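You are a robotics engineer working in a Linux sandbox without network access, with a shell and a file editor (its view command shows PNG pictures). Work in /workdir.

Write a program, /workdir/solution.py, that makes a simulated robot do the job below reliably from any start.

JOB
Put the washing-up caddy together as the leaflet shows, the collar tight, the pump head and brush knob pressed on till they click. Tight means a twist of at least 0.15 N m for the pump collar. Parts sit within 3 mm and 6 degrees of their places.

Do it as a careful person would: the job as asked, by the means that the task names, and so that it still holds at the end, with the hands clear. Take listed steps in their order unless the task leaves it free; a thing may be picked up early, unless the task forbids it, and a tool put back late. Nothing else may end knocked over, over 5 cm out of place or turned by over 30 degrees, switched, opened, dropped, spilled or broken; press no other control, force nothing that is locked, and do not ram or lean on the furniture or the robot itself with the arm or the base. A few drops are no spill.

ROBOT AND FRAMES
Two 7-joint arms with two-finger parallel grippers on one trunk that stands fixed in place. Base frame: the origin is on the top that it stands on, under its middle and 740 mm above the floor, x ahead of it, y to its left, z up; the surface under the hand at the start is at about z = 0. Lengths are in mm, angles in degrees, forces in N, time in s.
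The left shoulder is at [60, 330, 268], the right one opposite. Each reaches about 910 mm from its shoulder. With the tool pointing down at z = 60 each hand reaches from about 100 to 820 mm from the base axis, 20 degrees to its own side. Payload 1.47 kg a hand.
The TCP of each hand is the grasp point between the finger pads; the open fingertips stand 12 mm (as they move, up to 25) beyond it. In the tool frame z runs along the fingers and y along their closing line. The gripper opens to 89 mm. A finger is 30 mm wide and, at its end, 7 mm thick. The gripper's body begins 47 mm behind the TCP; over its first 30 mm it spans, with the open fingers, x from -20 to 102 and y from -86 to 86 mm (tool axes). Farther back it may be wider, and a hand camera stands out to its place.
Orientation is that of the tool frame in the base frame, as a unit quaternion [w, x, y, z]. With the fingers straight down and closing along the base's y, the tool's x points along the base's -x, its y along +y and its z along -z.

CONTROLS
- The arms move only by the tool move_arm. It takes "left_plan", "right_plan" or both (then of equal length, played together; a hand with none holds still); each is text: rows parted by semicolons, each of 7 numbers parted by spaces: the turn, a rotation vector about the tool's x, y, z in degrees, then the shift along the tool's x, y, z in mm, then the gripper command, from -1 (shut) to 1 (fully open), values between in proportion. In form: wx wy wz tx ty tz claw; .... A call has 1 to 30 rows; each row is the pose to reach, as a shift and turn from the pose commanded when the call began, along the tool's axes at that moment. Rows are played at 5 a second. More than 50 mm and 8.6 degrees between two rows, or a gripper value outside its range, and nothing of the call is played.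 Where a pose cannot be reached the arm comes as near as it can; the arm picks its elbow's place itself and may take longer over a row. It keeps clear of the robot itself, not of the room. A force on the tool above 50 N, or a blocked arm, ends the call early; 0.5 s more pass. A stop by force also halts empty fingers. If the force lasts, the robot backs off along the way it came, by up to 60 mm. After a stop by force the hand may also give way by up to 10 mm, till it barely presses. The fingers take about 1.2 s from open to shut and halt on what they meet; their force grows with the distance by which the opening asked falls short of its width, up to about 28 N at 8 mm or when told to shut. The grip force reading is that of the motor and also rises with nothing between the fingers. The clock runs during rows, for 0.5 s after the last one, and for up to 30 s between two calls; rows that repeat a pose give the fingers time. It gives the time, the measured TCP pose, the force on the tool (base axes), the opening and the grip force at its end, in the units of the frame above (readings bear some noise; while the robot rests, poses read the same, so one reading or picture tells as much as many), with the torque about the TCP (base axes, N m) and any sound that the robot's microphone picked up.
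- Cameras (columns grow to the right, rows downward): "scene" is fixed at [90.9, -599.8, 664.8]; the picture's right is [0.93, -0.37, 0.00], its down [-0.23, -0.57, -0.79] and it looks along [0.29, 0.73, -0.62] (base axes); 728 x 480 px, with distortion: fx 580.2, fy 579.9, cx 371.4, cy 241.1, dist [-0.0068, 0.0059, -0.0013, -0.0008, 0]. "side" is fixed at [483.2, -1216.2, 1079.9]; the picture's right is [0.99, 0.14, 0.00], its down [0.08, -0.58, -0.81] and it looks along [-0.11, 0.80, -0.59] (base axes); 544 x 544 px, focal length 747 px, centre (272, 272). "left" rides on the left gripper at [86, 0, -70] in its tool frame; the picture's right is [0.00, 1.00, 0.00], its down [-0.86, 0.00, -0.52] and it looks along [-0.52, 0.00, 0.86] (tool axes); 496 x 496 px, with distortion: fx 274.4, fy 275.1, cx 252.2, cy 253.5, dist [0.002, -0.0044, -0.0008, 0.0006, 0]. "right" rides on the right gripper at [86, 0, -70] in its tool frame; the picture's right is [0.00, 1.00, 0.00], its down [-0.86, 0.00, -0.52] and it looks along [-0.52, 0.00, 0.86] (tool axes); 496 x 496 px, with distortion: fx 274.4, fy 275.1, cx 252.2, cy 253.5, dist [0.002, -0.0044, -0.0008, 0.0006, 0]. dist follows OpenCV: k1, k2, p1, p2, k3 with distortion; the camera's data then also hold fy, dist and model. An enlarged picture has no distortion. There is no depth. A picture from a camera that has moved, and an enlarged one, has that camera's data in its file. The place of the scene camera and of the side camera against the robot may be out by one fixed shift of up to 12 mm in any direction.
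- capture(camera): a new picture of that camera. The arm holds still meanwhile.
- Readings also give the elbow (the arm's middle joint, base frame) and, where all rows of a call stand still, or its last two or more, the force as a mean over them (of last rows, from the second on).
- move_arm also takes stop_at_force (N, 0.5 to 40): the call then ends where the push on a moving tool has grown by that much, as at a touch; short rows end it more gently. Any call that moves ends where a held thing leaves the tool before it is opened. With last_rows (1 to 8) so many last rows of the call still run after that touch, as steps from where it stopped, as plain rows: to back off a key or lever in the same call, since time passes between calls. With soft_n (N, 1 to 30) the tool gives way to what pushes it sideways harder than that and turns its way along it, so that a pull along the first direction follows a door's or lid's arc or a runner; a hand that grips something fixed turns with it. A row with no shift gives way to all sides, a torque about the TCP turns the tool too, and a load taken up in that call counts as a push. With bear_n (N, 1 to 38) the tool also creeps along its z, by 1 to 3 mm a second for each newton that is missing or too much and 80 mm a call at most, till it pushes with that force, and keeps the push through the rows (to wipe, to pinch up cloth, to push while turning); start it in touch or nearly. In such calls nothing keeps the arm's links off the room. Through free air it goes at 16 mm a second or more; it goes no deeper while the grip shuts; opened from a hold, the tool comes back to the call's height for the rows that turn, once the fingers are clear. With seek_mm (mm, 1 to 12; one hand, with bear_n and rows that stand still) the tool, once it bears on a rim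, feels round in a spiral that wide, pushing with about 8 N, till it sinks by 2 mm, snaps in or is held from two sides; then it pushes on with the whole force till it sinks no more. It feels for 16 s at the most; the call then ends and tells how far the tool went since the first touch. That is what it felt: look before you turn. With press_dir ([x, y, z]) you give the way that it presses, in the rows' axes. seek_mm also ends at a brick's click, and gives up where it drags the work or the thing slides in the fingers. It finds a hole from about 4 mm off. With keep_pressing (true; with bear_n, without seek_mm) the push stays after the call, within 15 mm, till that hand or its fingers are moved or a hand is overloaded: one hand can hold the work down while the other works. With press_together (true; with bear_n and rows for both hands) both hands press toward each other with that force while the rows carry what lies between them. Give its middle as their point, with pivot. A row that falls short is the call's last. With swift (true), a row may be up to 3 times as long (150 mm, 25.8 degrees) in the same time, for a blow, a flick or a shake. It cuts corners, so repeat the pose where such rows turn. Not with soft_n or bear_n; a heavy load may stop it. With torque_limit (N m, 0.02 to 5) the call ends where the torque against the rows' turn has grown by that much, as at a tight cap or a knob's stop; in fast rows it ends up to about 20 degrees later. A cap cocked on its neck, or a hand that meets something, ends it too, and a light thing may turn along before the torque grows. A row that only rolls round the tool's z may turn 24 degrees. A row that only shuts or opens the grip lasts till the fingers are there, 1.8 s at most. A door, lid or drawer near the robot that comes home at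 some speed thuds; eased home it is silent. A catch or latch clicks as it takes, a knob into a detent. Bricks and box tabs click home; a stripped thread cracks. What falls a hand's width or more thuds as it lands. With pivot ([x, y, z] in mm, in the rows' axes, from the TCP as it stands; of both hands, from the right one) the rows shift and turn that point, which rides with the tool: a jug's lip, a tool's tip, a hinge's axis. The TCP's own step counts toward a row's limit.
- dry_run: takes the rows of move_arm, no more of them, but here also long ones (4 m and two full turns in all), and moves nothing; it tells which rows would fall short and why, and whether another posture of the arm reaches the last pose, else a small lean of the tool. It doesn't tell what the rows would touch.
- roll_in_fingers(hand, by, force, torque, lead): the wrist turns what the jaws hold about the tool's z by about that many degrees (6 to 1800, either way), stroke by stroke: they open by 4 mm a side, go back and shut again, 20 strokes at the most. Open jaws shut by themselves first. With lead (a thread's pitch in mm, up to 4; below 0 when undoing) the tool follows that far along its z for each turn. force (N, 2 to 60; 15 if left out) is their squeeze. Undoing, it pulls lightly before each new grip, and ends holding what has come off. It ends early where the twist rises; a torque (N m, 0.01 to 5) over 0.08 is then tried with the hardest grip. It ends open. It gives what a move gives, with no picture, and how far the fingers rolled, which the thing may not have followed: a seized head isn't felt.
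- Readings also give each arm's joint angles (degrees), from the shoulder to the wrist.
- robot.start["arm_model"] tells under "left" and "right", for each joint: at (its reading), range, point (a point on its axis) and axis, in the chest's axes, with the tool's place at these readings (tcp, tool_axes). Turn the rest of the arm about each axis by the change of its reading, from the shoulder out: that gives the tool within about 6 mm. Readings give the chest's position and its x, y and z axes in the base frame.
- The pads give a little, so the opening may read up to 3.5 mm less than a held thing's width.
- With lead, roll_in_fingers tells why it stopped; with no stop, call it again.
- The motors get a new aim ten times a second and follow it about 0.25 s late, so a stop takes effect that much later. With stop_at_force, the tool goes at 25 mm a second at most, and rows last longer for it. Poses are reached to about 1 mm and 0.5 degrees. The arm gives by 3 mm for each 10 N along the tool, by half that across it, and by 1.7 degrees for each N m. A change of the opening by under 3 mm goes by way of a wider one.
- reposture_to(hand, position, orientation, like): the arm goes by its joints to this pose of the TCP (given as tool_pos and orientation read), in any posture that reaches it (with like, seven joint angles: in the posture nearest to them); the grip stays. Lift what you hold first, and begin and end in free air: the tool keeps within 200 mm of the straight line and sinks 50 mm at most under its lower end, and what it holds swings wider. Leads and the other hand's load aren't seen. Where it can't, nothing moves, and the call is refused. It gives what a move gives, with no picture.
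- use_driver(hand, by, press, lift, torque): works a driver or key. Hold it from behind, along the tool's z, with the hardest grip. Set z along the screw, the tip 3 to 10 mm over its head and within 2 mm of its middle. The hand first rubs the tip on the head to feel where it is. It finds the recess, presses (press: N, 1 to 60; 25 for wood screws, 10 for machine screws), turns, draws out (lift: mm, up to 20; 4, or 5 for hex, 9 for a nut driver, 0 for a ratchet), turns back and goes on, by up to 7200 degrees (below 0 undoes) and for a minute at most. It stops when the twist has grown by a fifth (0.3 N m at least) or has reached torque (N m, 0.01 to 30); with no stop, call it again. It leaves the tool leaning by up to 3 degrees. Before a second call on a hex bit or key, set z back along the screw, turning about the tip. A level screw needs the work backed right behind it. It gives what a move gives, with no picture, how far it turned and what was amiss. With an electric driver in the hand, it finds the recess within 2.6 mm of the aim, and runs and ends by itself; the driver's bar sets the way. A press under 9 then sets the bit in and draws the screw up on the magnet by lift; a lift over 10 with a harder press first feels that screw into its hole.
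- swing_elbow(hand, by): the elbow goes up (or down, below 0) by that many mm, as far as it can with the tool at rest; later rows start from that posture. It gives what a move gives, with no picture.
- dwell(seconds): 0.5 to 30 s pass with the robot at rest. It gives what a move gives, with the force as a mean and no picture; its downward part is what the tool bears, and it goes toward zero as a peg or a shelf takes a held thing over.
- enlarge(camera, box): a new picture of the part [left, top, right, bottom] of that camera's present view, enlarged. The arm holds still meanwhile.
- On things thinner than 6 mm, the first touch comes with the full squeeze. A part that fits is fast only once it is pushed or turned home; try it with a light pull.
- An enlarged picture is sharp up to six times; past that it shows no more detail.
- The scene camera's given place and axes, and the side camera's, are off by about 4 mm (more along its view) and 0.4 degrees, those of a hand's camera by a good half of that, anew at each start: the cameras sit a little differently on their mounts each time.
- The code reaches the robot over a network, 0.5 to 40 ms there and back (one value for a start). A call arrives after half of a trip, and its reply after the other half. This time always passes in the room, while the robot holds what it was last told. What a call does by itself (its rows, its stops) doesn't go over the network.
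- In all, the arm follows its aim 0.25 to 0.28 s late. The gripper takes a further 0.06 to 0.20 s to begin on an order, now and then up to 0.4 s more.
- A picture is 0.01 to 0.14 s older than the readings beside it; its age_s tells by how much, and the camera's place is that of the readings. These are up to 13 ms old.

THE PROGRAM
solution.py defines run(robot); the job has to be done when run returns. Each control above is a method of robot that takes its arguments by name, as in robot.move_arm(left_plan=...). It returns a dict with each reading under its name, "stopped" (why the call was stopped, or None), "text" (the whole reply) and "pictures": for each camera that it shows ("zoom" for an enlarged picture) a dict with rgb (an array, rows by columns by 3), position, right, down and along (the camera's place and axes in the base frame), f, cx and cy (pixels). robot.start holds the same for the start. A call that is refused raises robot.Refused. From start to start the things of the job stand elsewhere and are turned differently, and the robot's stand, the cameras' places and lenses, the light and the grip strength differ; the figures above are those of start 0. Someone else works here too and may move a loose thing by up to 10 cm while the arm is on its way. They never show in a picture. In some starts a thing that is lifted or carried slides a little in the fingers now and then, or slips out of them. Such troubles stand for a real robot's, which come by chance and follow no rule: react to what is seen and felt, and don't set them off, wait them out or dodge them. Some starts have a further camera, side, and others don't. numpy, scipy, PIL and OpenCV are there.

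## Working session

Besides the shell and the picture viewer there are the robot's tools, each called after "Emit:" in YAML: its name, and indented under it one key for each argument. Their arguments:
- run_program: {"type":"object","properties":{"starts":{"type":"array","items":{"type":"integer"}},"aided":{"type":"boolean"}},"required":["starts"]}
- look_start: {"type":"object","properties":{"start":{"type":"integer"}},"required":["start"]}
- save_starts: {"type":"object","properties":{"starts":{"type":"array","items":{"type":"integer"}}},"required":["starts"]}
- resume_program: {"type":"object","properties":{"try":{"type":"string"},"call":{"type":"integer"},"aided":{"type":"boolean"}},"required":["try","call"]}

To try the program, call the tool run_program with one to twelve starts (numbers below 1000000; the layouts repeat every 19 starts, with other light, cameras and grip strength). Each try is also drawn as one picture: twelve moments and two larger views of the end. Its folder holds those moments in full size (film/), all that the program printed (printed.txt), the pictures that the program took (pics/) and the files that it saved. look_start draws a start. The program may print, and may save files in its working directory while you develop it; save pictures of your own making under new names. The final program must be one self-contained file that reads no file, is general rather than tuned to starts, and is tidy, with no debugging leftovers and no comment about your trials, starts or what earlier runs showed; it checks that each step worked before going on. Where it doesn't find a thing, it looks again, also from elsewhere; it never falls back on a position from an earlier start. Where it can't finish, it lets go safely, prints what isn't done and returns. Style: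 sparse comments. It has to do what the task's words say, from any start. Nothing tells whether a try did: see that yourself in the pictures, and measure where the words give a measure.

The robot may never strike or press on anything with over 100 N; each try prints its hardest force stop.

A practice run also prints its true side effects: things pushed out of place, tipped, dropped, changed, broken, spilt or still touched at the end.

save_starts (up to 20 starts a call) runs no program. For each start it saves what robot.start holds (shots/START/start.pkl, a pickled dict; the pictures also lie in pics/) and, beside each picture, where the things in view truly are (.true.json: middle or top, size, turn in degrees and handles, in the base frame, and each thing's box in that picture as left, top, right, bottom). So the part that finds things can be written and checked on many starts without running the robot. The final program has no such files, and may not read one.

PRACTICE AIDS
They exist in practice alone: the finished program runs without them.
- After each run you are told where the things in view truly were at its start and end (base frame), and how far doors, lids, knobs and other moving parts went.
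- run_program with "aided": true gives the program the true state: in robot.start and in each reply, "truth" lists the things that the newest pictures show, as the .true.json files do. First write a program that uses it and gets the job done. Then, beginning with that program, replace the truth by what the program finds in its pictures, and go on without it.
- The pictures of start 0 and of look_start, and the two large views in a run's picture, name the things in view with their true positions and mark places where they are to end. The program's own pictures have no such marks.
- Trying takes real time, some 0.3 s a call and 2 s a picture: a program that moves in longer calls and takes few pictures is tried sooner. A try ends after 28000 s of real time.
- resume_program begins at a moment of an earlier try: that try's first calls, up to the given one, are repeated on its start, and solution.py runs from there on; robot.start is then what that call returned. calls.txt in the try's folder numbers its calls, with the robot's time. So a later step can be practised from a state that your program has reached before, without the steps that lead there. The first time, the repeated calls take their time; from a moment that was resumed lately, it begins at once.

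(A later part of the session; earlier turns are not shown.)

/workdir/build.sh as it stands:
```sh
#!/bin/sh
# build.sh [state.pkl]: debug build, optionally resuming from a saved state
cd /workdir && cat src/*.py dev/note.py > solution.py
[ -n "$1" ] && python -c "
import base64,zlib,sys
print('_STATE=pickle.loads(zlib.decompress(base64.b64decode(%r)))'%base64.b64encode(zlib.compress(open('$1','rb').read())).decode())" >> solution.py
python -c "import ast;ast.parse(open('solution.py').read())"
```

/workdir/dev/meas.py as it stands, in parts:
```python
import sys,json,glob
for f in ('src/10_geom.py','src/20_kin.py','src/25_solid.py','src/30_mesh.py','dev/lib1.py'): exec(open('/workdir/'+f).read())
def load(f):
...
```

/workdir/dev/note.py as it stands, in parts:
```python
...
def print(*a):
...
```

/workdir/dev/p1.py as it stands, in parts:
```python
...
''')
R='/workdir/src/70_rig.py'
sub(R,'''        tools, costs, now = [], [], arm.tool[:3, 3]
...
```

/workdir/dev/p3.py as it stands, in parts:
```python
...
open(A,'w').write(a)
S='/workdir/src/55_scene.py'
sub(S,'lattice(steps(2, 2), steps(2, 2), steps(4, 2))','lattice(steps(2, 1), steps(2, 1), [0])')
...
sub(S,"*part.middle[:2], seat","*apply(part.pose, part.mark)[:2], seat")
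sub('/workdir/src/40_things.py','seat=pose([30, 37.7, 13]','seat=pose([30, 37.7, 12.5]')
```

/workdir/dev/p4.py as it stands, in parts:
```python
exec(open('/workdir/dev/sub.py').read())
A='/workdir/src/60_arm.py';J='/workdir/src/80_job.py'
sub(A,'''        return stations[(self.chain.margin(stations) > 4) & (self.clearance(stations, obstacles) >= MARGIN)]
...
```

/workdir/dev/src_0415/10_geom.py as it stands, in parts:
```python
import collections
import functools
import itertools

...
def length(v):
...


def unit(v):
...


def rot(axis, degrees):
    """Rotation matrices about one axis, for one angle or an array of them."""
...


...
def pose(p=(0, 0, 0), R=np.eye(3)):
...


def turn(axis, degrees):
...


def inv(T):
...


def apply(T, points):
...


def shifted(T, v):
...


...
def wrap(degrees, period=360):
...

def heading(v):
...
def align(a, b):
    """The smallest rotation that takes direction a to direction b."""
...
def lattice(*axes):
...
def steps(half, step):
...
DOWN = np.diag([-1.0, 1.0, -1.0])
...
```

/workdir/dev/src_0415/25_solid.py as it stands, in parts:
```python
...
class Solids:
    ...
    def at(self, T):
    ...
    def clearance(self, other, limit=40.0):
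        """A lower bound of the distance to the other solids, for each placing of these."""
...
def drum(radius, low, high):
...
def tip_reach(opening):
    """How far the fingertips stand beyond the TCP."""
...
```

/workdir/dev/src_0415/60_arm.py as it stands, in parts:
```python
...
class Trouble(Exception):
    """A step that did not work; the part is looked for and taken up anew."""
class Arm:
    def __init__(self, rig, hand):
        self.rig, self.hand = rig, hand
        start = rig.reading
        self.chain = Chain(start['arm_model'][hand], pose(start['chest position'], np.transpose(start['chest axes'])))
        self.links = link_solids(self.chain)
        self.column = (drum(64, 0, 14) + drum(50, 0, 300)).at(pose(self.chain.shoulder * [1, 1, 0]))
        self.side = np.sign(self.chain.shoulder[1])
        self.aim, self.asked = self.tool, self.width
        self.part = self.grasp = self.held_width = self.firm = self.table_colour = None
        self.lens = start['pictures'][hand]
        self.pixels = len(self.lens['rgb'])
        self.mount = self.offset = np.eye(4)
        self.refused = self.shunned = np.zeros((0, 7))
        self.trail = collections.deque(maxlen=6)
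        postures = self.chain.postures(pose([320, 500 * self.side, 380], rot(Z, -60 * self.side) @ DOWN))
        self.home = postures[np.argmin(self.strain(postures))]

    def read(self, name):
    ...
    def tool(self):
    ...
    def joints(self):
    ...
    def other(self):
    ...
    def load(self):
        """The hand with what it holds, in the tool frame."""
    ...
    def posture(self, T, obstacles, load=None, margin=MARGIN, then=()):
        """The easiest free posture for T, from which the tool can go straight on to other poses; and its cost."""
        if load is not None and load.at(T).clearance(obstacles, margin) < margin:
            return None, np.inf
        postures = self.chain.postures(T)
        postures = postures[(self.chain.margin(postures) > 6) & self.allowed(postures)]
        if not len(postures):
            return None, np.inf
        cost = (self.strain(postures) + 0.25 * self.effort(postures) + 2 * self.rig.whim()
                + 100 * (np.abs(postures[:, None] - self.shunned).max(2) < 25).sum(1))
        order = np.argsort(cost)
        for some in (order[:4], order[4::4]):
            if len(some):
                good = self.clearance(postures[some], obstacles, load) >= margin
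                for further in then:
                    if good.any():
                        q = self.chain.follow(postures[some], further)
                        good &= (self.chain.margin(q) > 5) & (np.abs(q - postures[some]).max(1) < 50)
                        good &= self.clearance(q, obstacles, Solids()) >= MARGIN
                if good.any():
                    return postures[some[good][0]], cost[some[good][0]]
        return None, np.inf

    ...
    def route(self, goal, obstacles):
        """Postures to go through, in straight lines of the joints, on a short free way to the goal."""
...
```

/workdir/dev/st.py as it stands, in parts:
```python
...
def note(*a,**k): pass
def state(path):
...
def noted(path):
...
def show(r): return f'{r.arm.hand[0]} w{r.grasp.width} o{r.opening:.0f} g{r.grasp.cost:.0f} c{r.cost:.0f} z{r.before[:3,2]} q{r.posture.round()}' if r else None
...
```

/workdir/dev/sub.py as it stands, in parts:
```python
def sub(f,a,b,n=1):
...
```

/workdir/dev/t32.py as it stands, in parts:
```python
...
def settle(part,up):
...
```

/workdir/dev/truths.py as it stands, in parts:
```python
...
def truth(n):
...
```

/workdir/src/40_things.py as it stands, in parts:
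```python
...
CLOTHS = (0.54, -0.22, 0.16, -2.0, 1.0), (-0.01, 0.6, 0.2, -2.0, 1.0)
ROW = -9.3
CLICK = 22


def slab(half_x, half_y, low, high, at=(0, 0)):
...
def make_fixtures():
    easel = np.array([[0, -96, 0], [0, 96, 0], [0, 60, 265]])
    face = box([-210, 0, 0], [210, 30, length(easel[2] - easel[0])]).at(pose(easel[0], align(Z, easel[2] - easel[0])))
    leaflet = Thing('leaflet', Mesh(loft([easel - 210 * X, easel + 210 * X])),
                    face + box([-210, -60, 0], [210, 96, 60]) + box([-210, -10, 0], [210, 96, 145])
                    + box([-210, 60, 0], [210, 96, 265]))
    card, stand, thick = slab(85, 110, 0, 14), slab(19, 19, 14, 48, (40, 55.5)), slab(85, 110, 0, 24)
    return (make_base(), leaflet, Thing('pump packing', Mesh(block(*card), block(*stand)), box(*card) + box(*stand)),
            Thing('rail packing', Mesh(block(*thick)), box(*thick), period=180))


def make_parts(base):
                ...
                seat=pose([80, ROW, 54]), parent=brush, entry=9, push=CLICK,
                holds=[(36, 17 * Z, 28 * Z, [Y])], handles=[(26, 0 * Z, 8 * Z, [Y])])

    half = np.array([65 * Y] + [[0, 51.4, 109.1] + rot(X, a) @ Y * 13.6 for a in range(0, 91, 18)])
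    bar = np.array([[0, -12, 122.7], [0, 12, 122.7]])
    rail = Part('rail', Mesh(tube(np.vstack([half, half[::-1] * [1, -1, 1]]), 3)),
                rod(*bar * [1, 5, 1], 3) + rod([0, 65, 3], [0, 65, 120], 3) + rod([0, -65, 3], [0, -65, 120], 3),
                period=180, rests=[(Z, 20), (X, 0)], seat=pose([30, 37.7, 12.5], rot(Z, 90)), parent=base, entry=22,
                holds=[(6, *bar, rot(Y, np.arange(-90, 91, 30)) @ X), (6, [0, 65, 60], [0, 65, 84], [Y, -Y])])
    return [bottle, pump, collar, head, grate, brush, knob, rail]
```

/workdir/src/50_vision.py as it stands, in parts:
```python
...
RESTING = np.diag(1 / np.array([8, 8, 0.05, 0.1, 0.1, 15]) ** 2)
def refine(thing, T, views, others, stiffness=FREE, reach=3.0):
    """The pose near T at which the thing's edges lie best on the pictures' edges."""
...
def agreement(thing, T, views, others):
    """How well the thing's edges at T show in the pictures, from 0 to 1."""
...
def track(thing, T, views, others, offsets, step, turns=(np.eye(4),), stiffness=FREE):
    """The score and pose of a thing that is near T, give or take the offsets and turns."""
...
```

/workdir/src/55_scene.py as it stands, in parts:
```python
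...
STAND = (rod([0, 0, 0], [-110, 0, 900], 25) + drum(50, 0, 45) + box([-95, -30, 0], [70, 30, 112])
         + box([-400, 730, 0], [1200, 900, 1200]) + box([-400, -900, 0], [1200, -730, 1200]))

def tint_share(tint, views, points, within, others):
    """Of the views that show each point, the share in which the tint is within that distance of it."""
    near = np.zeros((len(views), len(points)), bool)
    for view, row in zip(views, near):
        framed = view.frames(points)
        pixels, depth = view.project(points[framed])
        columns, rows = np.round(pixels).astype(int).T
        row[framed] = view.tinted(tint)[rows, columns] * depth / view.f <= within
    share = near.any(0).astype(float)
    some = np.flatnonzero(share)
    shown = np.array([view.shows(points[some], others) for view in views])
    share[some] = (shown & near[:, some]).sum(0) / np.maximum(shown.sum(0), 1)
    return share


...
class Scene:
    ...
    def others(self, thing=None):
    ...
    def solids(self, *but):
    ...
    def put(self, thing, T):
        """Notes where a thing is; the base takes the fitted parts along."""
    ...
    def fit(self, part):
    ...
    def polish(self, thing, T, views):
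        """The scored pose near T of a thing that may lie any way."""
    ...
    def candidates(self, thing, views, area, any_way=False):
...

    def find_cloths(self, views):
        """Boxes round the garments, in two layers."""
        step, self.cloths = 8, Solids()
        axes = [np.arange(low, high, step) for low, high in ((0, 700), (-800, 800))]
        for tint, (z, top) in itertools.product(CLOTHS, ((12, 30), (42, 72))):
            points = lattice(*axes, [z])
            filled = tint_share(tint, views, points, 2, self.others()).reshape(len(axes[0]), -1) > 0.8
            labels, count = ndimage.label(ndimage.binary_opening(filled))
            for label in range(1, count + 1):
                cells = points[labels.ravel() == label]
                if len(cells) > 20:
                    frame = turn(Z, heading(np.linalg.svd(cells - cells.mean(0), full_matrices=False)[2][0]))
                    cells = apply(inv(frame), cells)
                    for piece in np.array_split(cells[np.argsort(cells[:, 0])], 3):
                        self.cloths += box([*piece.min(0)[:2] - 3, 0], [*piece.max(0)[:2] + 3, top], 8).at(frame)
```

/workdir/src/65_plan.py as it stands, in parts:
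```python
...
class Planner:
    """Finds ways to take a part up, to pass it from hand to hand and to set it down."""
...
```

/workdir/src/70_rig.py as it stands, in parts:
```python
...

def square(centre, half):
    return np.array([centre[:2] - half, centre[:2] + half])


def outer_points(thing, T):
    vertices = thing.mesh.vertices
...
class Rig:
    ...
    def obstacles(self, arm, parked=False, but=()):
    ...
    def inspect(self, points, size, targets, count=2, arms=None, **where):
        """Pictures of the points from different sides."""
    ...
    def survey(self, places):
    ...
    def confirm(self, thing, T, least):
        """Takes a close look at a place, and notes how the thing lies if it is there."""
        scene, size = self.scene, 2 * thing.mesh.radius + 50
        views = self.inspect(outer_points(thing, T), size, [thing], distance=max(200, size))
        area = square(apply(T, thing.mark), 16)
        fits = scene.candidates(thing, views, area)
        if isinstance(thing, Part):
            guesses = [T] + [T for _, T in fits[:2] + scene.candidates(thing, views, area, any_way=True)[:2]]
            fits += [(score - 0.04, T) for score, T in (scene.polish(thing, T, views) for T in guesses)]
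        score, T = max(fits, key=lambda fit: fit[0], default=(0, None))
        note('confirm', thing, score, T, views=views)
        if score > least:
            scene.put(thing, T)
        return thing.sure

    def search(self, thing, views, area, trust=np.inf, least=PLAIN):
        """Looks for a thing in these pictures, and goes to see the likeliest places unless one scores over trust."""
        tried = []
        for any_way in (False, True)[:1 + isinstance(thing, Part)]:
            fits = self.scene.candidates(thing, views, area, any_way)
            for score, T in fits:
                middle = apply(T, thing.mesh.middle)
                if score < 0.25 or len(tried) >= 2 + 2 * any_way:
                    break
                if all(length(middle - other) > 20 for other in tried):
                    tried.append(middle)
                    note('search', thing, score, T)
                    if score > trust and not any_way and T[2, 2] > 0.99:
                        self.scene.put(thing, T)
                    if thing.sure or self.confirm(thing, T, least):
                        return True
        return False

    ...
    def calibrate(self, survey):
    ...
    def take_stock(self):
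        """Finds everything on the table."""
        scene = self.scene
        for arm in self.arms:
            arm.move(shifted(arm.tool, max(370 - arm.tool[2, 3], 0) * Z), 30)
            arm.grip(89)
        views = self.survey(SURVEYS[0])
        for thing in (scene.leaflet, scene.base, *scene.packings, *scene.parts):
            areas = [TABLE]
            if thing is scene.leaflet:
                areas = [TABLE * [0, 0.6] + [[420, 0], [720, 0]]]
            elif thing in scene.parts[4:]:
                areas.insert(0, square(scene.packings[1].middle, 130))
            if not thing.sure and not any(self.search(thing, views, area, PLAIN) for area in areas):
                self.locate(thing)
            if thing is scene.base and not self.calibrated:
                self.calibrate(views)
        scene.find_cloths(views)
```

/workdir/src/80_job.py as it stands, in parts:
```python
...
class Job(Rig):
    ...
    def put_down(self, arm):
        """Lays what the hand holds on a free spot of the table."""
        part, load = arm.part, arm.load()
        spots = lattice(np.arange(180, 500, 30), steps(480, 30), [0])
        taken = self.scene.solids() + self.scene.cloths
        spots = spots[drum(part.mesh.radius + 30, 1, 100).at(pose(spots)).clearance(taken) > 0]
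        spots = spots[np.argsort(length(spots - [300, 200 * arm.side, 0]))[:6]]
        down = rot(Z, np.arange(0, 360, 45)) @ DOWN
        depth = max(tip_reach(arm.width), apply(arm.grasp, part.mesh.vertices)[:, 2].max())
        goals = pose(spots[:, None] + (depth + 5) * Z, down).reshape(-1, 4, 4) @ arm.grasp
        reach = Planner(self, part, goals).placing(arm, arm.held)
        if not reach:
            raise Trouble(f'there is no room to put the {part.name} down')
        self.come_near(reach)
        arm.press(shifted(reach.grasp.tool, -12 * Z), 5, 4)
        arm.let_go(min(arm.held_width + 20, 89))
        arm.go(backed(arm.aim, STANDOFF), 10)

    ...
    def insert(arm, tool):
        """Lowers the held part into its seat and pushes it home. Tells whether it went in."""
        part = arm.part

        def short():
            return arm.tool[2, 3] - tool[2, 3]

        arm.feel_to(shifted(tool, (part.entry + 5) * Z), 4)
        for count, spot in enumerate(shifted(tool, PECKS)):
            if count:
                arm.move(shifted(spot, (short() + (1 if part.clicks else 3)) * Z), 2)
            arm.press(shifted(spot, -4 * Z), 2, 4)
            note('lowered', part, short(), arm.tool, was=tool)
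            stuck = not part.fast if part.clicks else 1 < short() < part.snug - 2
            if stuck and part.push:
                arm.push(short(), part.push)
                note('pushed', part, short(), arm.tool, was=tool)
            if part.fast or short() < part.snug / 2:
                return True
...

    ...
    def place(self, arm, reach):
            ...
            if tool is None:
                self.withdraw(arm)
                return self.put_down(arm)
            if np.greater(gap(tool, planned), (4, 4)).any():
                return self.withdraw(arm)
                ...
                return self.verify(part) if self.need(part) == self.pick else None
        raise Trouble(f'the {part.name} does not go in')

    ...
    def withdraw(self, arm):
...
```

```bash
cd /workdir && python dev/st.py 033_start45 83 85 91 101 && sed -n '/^#91 /,/^#102 /p' runs/033_start45/notes.txt | cut -c1-150; cat > dev/t35.py <<'E'
exec(open('/workdir/dev/st.py').read())
for r,k in (('033_start45',368),('033_start45',397),('033_start46',365),('033_start47',367),('033_start48',482),('032_start38',462),('032_start43',772)):
    ks=sorted(int(os.path.basename(f)[1:-4]) for f in glob.glob(f'/workdir/runs/{r}/s*.pkl'))
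    k=min(ks,key=lambda x:abs(x-k)+100*(not any(p for _,p in pickle.load(open(f'/workdir/runs/{r}/s{x}.pkl','rb'))['arms'])))
    job=state(f'/workdir/runs/{r}/s{k}.pkl')
    for a in job.arms:
        if a.part: T=inv(a.grasp);print(r,k,a.hand,'tcp',T[:3,3],'y',T[:3,1],'z',T[:3,2])
E
python dev/t35.py
```

```text
#91 c411 1513s in hand rail 0.55 d[ 1.3  0.9 -0.7] r[ 0.  -2.  -1.6]
#92 c413 1518s lowered rail 21.39 d[ 0.4  0.1 21.4] r[ 0.  -0.3  0. ] 
#93 c415 1522s lowered rail 21.29 d[-0.2  0.4 21.3] r[ 0.2 -0.5 -0.1] 
#94 c417 1525s lowered rail 21.59 d[ 0.6  0.1 21.6] r[0.1 0.1 0. ] 
#95 c419 1529s lowered rail 21.59 d[-1.3  1.4 21.6] r[0.1 0.1 0. ] 
#96 c421 1532s lowered rail 21.69 d[ 0.1 -0.7 21.7] r[0.2 0.1 0.1] 
#97 c423 1535s lowered rail 21.69 d[ 1.   1.7 21.7] r[0.1 0.1 0. ] 
#98 c425 1538s lowered rail 21.49 d[-1.6  0.4 21.5] r[ 0.2 -0.  -0.1] 
#99 c427 1543s lowered rail 20.99 d[ 0.7 -1.  21. ] r[ 0.3 -0.3 -0.2] 
#100 c430 1547s parent base 0.61 d[-0.   0.1 -0. ] r[ 0. -0.  0.]
#101 c430 1547s in hand rail 0.56 d[-5.9  2.   0.1] r[0.8 2.9 0.4]
#102 c432 1553s lowered rail 21.57 d[-0.4 -0.2 21.6] r[ 0.2 -0.   0.3] 
033_start45 365 left tcp [17.7 65.  72. ] y [ 0.  1. -0.] z [-1. -0. -0.]
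033_start45 401 right tcp [ 22.2 -11.  122.7] y [0. 0. 1.] z [-1.  0.  0.]
033_start46 365 right tcp [ 22.2  -0.  122.7] y [ 0. -0.  1.] z [-1.  0.  0.]
033_start47 368 right tcp [ 17.8 -65.   81.3] y [-0. -1.  0.] z [-0.7 -0.  -0.7]
033_start48 482 left tcp [17.9 65.  82.3] y [-0.  1. -0.] z [-0.9  0.  -0.5]
032_start38 461 left tcp [ 19.2  -0.  133.8] y [ 0.5  0.  -0.9] z [-0.9  0.  -0.5]
032_start43 775 left tcp [ 22.2  -0.  122.7] y [-0. -0. -1.] z [-1.  0. -0.]
```

View /workdir/v/n.png

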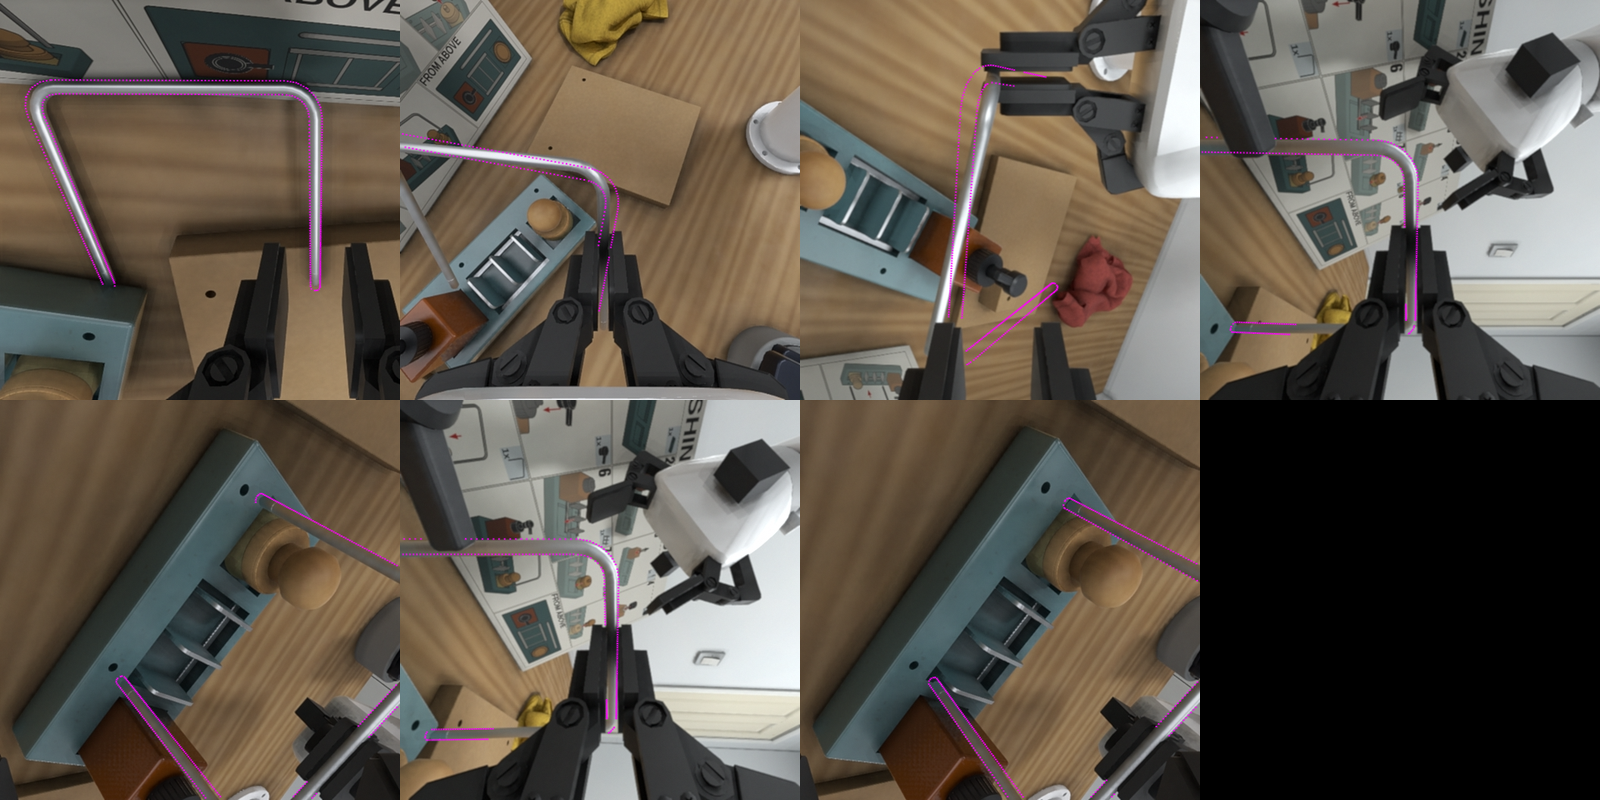

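```bash
cd /workdir && cat dev/truths.py | head -20; cat > dev/t36.py <<'E'
exec(open('/workdir/dev/st.py').read())
import re
for f in sorted(glob.glob('/workdir/runs/0[23]*/notes.txt')):
    n=int(re.search(r'start(\d+)',f)[1]);L=[l for l in open(f) if 'pump packing' in l]
    if not L: continue
    x=float(re.search(r'x(-?\d+)\s*$',L[-1])[1])
    tj=[t for g in glob.glob(f'/workdir/shots/{n%19}/pics/*.true.json') for t in (lambda d:d if isinstance(d,list) else d.get('things',d))(json.load(open(g))) if 'pump packing' in str(t)]
    print(f[14:27],x,str(tj[0])[:150] if abs(wrap(x+90))>40 else '',L[-1][-60:-30])
E
python dev/t36.py | awk 'length>70'; python dev/t36.py | wc -l
```

```text
import json,glob
def truth(n):
    d={}
    for f in sorted(glob.glob(f'/workdir/shots/{n}/pics/*.true.json')):
        for t in json.load(open(f))['things']: d[t['name']]=t
    return d
if __name__=='__main__':
  for n in range(19):
    d=truth(n);s=f'{n:2d} '
    for k,a in (('caddy base','B'),('square soap bottle','bo'),('soap pump','pu'),('pump collar','co'),('pump head','he'),('pump packing','PP'),('rail packing','RP'),('leaflet','L')):
        t=d.get(k)
        s+=f"{a}({t['centre'][0]:.0f},{t['centre'][1]:.0f},{t['centre'][2]:.0f} y{t['yaw']:.0f}"+(f" T{t['tilt']}" if t['tilt'] else '')+') ' if t else a+'? '
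    print(s)
033_start44/n 82.0 {'name': 'pump packing', 'centre': [287.0, 336.0, 24.0], 'size': [170.0, 220.0, 48.0], 'yaw': -98.0, 'tilt': 0, 'foot_top_z': [0.0, 48.0], 'box': [122 earch pump packing 0.64 [287. 
37
```

```bash
cd /workdir && grep -E "^c(2[0-5][0-9]) " runs/033_start49/trace.txt | cut -c1-170 | sed -n 18,60p; cat > dev/t37.py <<'E'
exec(open('/workdir/dev/st.py').read())
job=state('/workdir/runs/033_start49/s240.pkl');a=job.arms[0]
print(a.joints,a.tool[:3,3],a.refused,job.arms[1].joints,job.arms[1].tool[:3,3],job.arms[1].parked)
ob=job.obstacles(a);print('clear',a.clearance(a.joints[None],ob),a.clearance(a.home[None],ob),'home',a.home)
for i in range(4):
    t=time.time();w=a.route(a.home,ob);print(time.time()-t,w)
a.refused=a.refused[:0]
for i in range(2):
    t=time.time();w=a.route(a.home,ob);print(time.time()-t,w)
E
python dev/t37.py
```

```text
c217 reposture_to hand=left like=[101. -72.  22. 168. -25.  82. -34.] | l [109.7, 131.1, 261.0] w88.9 F[-0.1, -0.5, -0.2]
c218 reposture_to hand=left like=[124. -53.  43. 143. -11. 101. -64.] | l [-79.0, 224.1, 314.4] w88.9 F[0.5, -0.6, 0.3]
c219 reposture_to hand=left like=[147. -35.  64. 117.   2. 121. -94.] | l [-108.4, 465.8, 328.7] w88.9 F[-0.2, 0.9, -0.3]
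c220 reposture_to hand=left like=[ 105.  -37.   76.  104.   -0.  120. -104.] | l [-214.2, 377.8, 356.8] w88.9 F[0.3, 0.2, 0.3]
c221 reposture_to hand=left like=[  63.  -40.   88.   91.   -3.  119. -114.] | l [-264.5, 223.0, 374.5] w88.9 F[-0.1, 0.6, 0.5]
c222 reposture_to hand=left like=[  21.  -42.   99.   78.   -6.  118. -124.] | l [-216.4, 35.3, 382.2] w88.9 F[0.4, 1.0, -0.5]
c223 reposture_to hand=left like=[ -20.  -45.  111.   65.   -9.  117. -134.] | l [-50.7, -120.2, 381.0] w88.9 F[-0.6, 0.0, -0.7]
c224 reposture_to hand=left like=[ -13.  -41.  108.   84.  -10.  104. -129.] | l [-7.4, -116.1, 325.6] w88.9 F[-0.8, 0.6, 0.2]
c225 reposture_to hand=left like=[  -3.  -48.  105.   86.  -18.  105. -128.] | l [-47.0, -97.9, 344.2] w88.9 F[-0.4, -0.1, 0.1]
c226 reposture_to hand=left like=[  -5.  -42.  106.   95.  -15.   98. -126.] | l [-3.9, -99.8, 301.5] w88.9 F[0.5, -0.3, 0.0]
c227 reposture_to hand=left like=[  -5.  -46.  103.   92.   -4.  101. -128.] | l [-31.3, -91.4, 284.5] w88.9 F[0.4, 0.7, 0.1]
c228 enlarge camera=right box=[163 191 339 367]
c229 enlarge camera=left box=[204 151 287 234]
c230 move_arm stop_at_force=5 | r [151.0, -48.6, 172.0] w22.1 F[-0.8, 0.0, -0.6]
c231 move_arm stop_at_force=4 | r [150.9, -48.5, 163.6] w22.1 F[-0.4, -0.2, -0.8] STOP stopped in row 6 (right hand): the force on the tool changed
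c232 move_arm stop_at_force=22 | r [152.2, -45.5, 156.8] w22.1 F[-3.0, -4.9, 19.3]
c233 move_arm  | r [152.7, -49.0, 158.3] w22.1 F[0.7, 0.6, -1.0]
c234 move_arm  | r [152.6, -48.9, 158.3] w32.3 F[0.0, -1.2, 0.2]
c235 move_arm  | r [153.3, -47.6, 227.3] w32.3 F[-0.4, 0.3, -0.2]
c236 enlarge camera=right box=[190 166 318 293]
c237 enlarge camera=left box=[197 146 280 229]
c238 reposture_to hand=right like=[ 32. -33.   3. 139.   3.  75.  69.] | r [305.7, -142.6, 278.5] w32.3 F[0.4, -0.2, 0.7]
c239 reposture_to hand=right like=[ -0. -32.   2. 130.   1.  83.  78.] | r [372.8, -318.0, 329.5] w32.3 F[-1.2, -0.5, -0.5]
c240 reposture_to hand=right like=[-33. -31.  -0. 121.  -0.  91.  87.] | r [319.4, -499.9, 380.6] w32.3 F[0.1, -0.2, -0.1]
c241 reposture_to hand=left like=[ -11.  -49.  106.   77.   -3.  110. -130.] | l [-68.0, -104.4, 314.3] w88.9 F[0.7, -0.7, -0.3]
c242 reposture_to hand=left like=[   8.   -4.  130.   98.    6.  123. -133.] | l [-185.8, 148.5, 340.1] w88.9 F[0.2, 0.3, 0.7]
c243 reposture_to hand=left like=[  27.   40.  154.  118.   14.  136. -137.] | l [-42.9, 350.9, 437.7] w88.9 F[-0.9, -0.3, 1.2]
c244 reposture_to hand=left like=[   2.   34.  151.  100.   27.  145. -108.] | l [-46.3, 308.1, 529.4] w88.9 F[-0.3, -0.5, -0.1]
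c245 reposture_to hand=left like=[-23.  29. 147.  82.  40. 154. -78.] | l [-15.4, 275.1, 607.5] w88.9 F[0.6, -0.3, -0.5]
c246 reposture_to hand=left like=[-21.  22. 117.  85.  22. 136. -82.] | l [20.9, 88.2, 511.2] w88.9 F[-0.4, 0.1, -0.2]
c247 reposture_to hand=left like=[-18.  15.  87.  87.   4. 118. -86.] | l [204.5, 4.9, 394.7] w88.9 F[0.5, -1.7, 0.3]
c248 reposture_to hand=left like=[-16.   9.  57.  90. -14. 101. -90.] | l [434.3, 99.2, 347.3] w88.9 F[-0.4, 0.4, 0.1]
c249 reposture_to hand=left like=[-24. -11.  28. 105.  -7.  96.  -1.] | l [438.3, 328.0, 359.2] w88.9 F[0.4, 0.6, 0.1]
c250 reposture_to hand=left like=[-33. -31.  -0. 121.  -0.  91.  87.] | l [319.9, 499.2, 380.2] w88.9 F[1.6, 0.7, -0.3]
c251 move_arm  | r [319.2, -499.6, 379.4] w16.3 F[0.1, -0.5, -0.3]
c252 reposture_to hand=right like=[-13. -34.  -2. 136.  -1.  78.   5.] | r [353.4, -408.7, 298.6] w16.3 F[0.0, 0.8, 0.5]
c253 reposture_to hand=right like=[  7. -38.  -3. 151.  -2.  66. -76.] | r [342.3, -311.9, 217.3] w16.3 F[-0.1, 0.5, -0.6]
c254 reposture_to hand=right like=[  27.  -41.   -4.  167.   -4.   54. -158.] | r [286.6, -231.6, 137.5] w16.3 F[0.2, 0.9, -0.5]
c255 enlarge camera=right box=[102 135 301 334]
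c256 move_arm  | r [286.9, -231.3, 98.7] w16.3 F[0.1, 0.0, 0.7]
c257 move_arm stop_at_force=5 | r [286.5, -232.2, 67.7] w16.3 F[-0.2, -0.4, -0.5]
c258 move_arm  | r [286.4, -232.2, 67.7] w2.8 F[-0.7, 0.0, 0.4]
c259 move_arm  | r [288.2, -232.6, 108.4] w2.8 F[-1.1, 0.2, -0.2]
[  -5.2  -45.4  103.4   91.8   -4.3  100.7 -127.8] [-31.4 -91.4 284.5] [[ -10.   -39.2  107.2   93.7  -11.1   97.4 -126.2]
 [  -8.6  -40.1  103.6   84.7   -5.   100.3 -121. ]
 [  -6.8  -36.6  106.7  103.5  -12.3   90.8 -123. ]
 [  -4.4  -37.8   98.3   92.5   -3.   100.3 -133. ]] [-33.  -31.3  -0.1 120.6  -0.1  90.7  87. ] [ 319.4 -499.9  380.6] True
clear [16.2] [40.] home [-32.8 -31.2  -0.3 120.6  -0.1  90.6  87. ]
2.4275333881378174 [[  -5.2  -45.4  103.4   91.8   -4.3  100.7 -127.8]
 [ -11.3  -48.7  106.2   77.4   -2.6  109.8 -129.5]
 [  50.     7.8  129.1   92.9   -8.1  156.8 -115.8]
 [  20.2  -92.3   52.4   95.2  -13.3  132.5 -121.6]
 [  10.1  -30.4    2.8   86.4  -24.2  167.8   43. ]
 [ -32.8  -31.2   -0.3  120.6   -0.1   90.6   87. ]]
2.737266778945923 None
2.9598591327667236 None
2.8354318141937256 None
2.863962411880493 None
2.5819756984710693 None
```

```bash
cd /workdir && python - <<'E'
exec(open('dev/sub.py').read())
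sub('src/10_geom.py',"import collections\n","import collections\nimport copy\n")
f='src/40_things.py'
sub(f,"""holds=[(6, *bar, rot(Y, np.arange(-90, 91, 30)) @ X), (6, [0, 65, 60], [0, 65, 84], [Y, -Y])])""","""holds=[(6, *bar, rot(Y, np.arange(-90, 91, 30)) @ X)], handles=[(6, [0, 65, 60], [0, 65, 84], [Y, -Y])])""")
sub(f,"ROW = -9.3\n","ROW = -9.3\nPUMP_HOLE = np.array([40, 55.5, 18])\n")
sub(f,"slab(19, 19, 14, 48, (40, 55.5))","slab(19, 19, 14, 48, PUMP_HOLE)")
f='src/55_scene.py'
sub(f,"""    def find_cloths(self, views):""",'''    def settle(self, thing, T, views):
        """The best scored pose about T, sought again round each better one."""
        best = 0, T
        for _ in range(3):
            centre = apply(best[1], thing.mark)
            fits = self.candidates(thing, views, square(centre, 16))
            if isinstance(thing, Part):
                loose = [best] + fits[:2] + self.candidates(thing, views, square(centre, 16), any_way=True)[:2]
                fits += [(score - 0.04, T) for score, T in (self.polish(thing, T, views) for _, T in loose)]
            elif thing is self.base:
                fits += [self.laden(T, views) for _, T in fits[:3]]
            best = max([best] + fits, key=lambda fit: fit[0])
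            if best[0] < 0.3 or length((apply(best[1], thing.mark) - centre)[:2]) < 4:
                break
        return best

    def laden(self, T, views):
        """The scored pose of the base near T, with the fitted parts standing in it."""
        load = [copy.copy(part) for part in self.parts if part.fitted]
        for part in load:
            part.pose = T @ inv(self.base.pose) @ part.pose
        offsets = lattice(steps(4, 1), steps(4, 1), [0])
        return track(self.base, T, views, self.others(self.base) + load, offsets, 1.0, stiffness=RESTING)

    def turn_packing(self, views):
        """Tells the ends of the pump's packing apart, by its stand and by the pump in it."""
        packing, pump = self.packings[0], self.parts[1]
        offsets = lattice(steps(4, 2), steps(4, 2), [0])

        def score(T):
            packing.pose = T
            in_stand, _ = track(pump, T @ pose(PUMP_HOLE), views, self.others(pump), offsets, 2.0, stiffness=RESTING)
            return 4 * agreement(packing, T, views, self.others(packing)) + in_stand

        packing.pose = max(packing.pose @ turn(Z, [0, 180]), key=score)

    def find_cloths(self, views):''')
sub('src/70_rig.py','''def square(centre, half):
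    return np.array([centre[:2] - half, centre[:2] + half])


''','')
sub(f,'''def tint_share(''','''def square(centre, half):
    return np.array([centre[:2] - half, centre[:2] + half])


def tint_share(''')
f='src/70_rig.py'
s=open(f).read();a=s.index("        scene, size = self.scene, 2 * thing.mesh.radius + 50");b=s.index("        note('confirm'")
open(f,'w').write(s[:a]+"""        size = 2 * thing.mesh.radius + 50
        views = self.inspect(outer_points(thing, T), size, [thing], distance=max(200, size))
        score, T = self.scene.settle(thing, T, views)
"""+s[b:])
sub(f,"            scene.put(thing, T)\n        return thing.sure","            self.scene.put(thing, T)\n        return thing.sure")
sub(f,"""                self.calibrate(views)
""","""                self.calibrate(views)
            if thing is scene.packings[0]:
                scene.turn_packing(views)
""")
f='src/60_arm.py'
sub(f,"collections.deque(maxlen=6)","collections.deque(maxlen=14)")
sub(f,"""        if load is not None and load.at(T).clearance(obstacles, margin) < margin:
            return None, np.inf
""","""        x, y, _ = apply(T, -200 * Z)
        behind_trunk = x < 40 and self.side * y < 40
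        if behind_trunk or load is not None and load.at(T).clearance(obstacles, margin) < margin:
            return None, np.inf
""")
f='src/80_job.py'
s=open(f).read();a=s.index("        part, load = arm.part, arm.load()\n        spots");b=s.index("        reach = Planner(self, part, goals)")
open(f,'w').write(s[:a]+"""        part = arm.part
        taken = self.scene.solids() + self.scene.cloths + STAND + arm.column + arm.other.column
        spots = lattice(np.arange(180, 500, 30), steps(540, 30), [0])
        room = drum(1, 1, 100).at(pose(spots)).clearance(taken, part.mesh.radius + 40)
        spots = spots[np.argsort(0.05 * length(spots - [300, 200 * arm.side, 0]) - room)[:8]]
        depth = max(tip_reach(arm.width), apply(arm.grasp, part.mesh.vertices)[:, 2].max())
        tool = shifted(pose(R=DOWN), (depth + 5) * Z - DOWN @ apply(arm.grasp, part.mesh.middle) * [1, 1, 0])
        goals = pose(spots[:, None], rot(Z, np.arange(0, 360, 45))).reshape(-1, 4, 4) @ tool @ arm.grasp
        goals = goals[part.solids.at(goals).clearance(taken) > 8]
"""+s[b:])
sub(f,"""        raise Trouble(f'the {part.name} does not go in')""","""        self.withdraw(arm)
        self.put_down(arm)
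        raise Trouble(f'the {part.name} does not go in')""")
E
cat > dev/t38.py <<'E'
exec(open('/workdir/dev/st.py').read())
V,th,d,S=noted('/workdir/runs/033_start44/n26.pkl');t=time.time()
s,T=S.settle(th,d['T'],V);print(s,T[:3,3],T[:3,2],time.time()-t)
s,T=S.settle(th,pose([412.6,508.2,49.2],align(Z,unit([-30,-95,-9]))),V);print(s,T[:3,3],T[:3,2],time.time()-t)
job=state('/workdir/runs/033_start48/s%d.pkl'%min((int(os.path.basename(f)[1:-4]) for f in glob.glob('/workdir/runs/033_start48/s*.pkl')),key=lambda k:abs(k-497)))
for k in (98,100,104):
    V,th,d,S=noted(f'/workdir/runs/033_start48/n{k}.pkl');t=time.time();job.scene.base.sure=False
    s,T=job.scene.settle(job.scene.base,d['T'],V);print(k,d['score'],s,T[:3,3],heading(T[:3,0]),time.time()-t)
for n in (2,3,6,7,12):
    try: V=survey(n)
    except Exception as e: continue
    tr=truth(n)['pump packing'];S=Scene();P=S.packings[0]
    for flip in (0,180):
        S.put(P,pose([*tr['centre'][:2],0],rot(Z,tr['yaw']+flip)));t=time.time();S.turn_packing(V);print(n,tr['yaw'],heading(P.pose[:3,0]),time.time()-t)
k=max(k for k in (int(os.path.basename(f)[1:-4]) for f in glob.glob('/workdir/runs/033_start48/s*.pkl')) if k<660)
job=state(f'/workdir/runs/033_start48/s{k}.pkl');a=[a for a in job.arms if a.part][0]
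def cn(r): print(show(r),r.grasp.tool[:3,3]);raise SystemExit
job.come_near=cn;job.put_down(a)
E
python dev/t38.py; ls runs | grep 016
```

```text
0.6835079097303849 [354.5 453.7  25.7] [ 0.9 -0.4  0. ] 16.361650228500366
0.6839467665851866 [354.5 453.7  25.7] [ 0.9 -0.4  0. ] 40.29841232299805
98 0.3514636652764901 0.6396140647729828 [244.6 164.7   0. ] -162.6208948755456 0.9819498062133789
100 0.3962179763402825 0.6443974838802687 [245.4 164.7  -0. ] -162.72903475333428 0.9056494235992432
104 0.36794493859058974 0.5894277972555141 [244.6 164.4  -0. ] -162.2280878145135 0.9189400672912598
l w6.0 o16 g0 c33 z[-0.  0. -1.] q[-68. -21.   0. 162.   0.  40. 112.] [172.1 605.   64.3]
016_start19
016_start21
016_start24
016_start25
016_start26
016_start29
016_start30
016_start31
016_start35
016_start37
```

```bash
cd /workdir && sed -i 's/steps(540, 30), \[0\])/steps(480, 30), [0])/' src/80_job.py && cat > dev/t38.py <<'E'
exec(open('/workdir/dev/st.py').read())
for n in (19,21,24,25,26,29,30,31,35,37):
    V=survey(n)
    tr=truth(n%19)['pump packing'];S=Scene();P=S.packings[0];pump=S.parts[1];out=[]
    for flip in (0,180):
        S.put(P,pose([*tr['centre'][:2],0],rot(Z,tr['yaw']+flip)));T=refine(P,P.pose,V,[],RESTING,6);S.put(P,T)
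        out+=[agreement(P,T,V,[]),track(pump, T @ pose(PUMP_HOLE), V, S.others(pump), lattice(steps(4, 2), steps(4, 2), [0]), 2.0, stiffness=RESTING)[0]]
    S.turn_packing(V);print(n,tr['yaw'],round(heading(P.pose[:3,0])),np.round(np.array(out)*100))
k=max(k for k in (int(os.path.basename(f)[1:-4]) for f in glob.glob('/workdir/runs/033_start48/s*.pkl')) if k<660)
job=state(f'/workdir/runs/033_start48/s{k}.pkl');a=[a for a in job.arms if a.part][0]
def cn(r): print(show(r),r.grasp.tool[:3,3]);raise SystemExit
job.come_near=cn;job.put_down(a)
E
python dev/t38.py; awk 'length>120{print FILENAME":"FNR": "$0}' src/*.py; grep -c "search" runs/03[0-3]*/notes.txt | tr '\n' ' '; for f in runs/03[0-3]*/notes.txt; do echo -n "$(echo $f | cut -c6-16):$(sed '/pick bottle/q' $f | grep -c confirm) "; done
```

```text
19 -90.0 -90 [57. 57. 51. -0.]
21 -93.0 -93 [57. 46. 50.  0.]
24 -90.0 -90 [54. 43. 48. -1.]
25 -98.0 -98 [54. 60. 54.  2.]
26 -86.0 -86 [60. 47. 55.  1.]
29 -85.0 -85 [48. 38. 44.  1.]
30 -80.0 -80 [59. 59. 51.  2.]
31 -92.0 -92 [58. 40. 53.  2.]
35 -90.0 -90 [58. 42. 53. -1.]
37 -90.0 -90 [57. 51. 52.  0.]
l w6.0 o16 g0 c14 z[-0. -0. -1.] q[ 54.  -4.  -8. 145.  -1.  39. -43.] [325.   52.1  64.3]
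runs/030_start12/notes.txt:16 runs/030_start14/notes.txt:12 runs/030_start17/notes.txt:12 runs/030_start7/notes.txt:13 runs/031_start11/notes.txt:13 runs/031_start13/notes.txt:12 runs/031_start15/notes.txt:13 runs/031_start3/notes.txt:12 runs/031_start31/notes.txt:12 runs/031_start4/notes.txt:12 runs/031_start8/notes.txt:12 runs/031_start9/notes.txt:19 runs/032_start38/notes.txt:20 runs/032_start39/notes.txt:19 runs/032_start40/notes.txt:42 runs/032_start41/notes.txt:16 runs/032_start42/notes.txt:18 runs/032_start43/notes.txt:42 runs/033_start44/notes.txt:17 runs/033_start45/notes.txt:17 runs/033_start46/notes.txt:16 runs/033_start47/notes.txt:17 runs/033_start48/notes.txt:27 runs/033_start49/notes.txt:36 030_start12:0 030_start14:0 030_start17:0 030_start7/:1 031_start11:0 031_start13:0 031_start15:0 031_start3/:0 031_start31:0 031_start4/:0 031_start8/:0 031_start9/:0 032_start38:1 032_start39:0 032_start40:1 032_start41:0 032_start42:0 032_start43:1 033_start44:6 033_start45:1 033_start46:0 033_start47:0 033_start48:10 033_start49:1 
```

```bash
cd /workdir && ./build.sh
```

```text
(no output)
```

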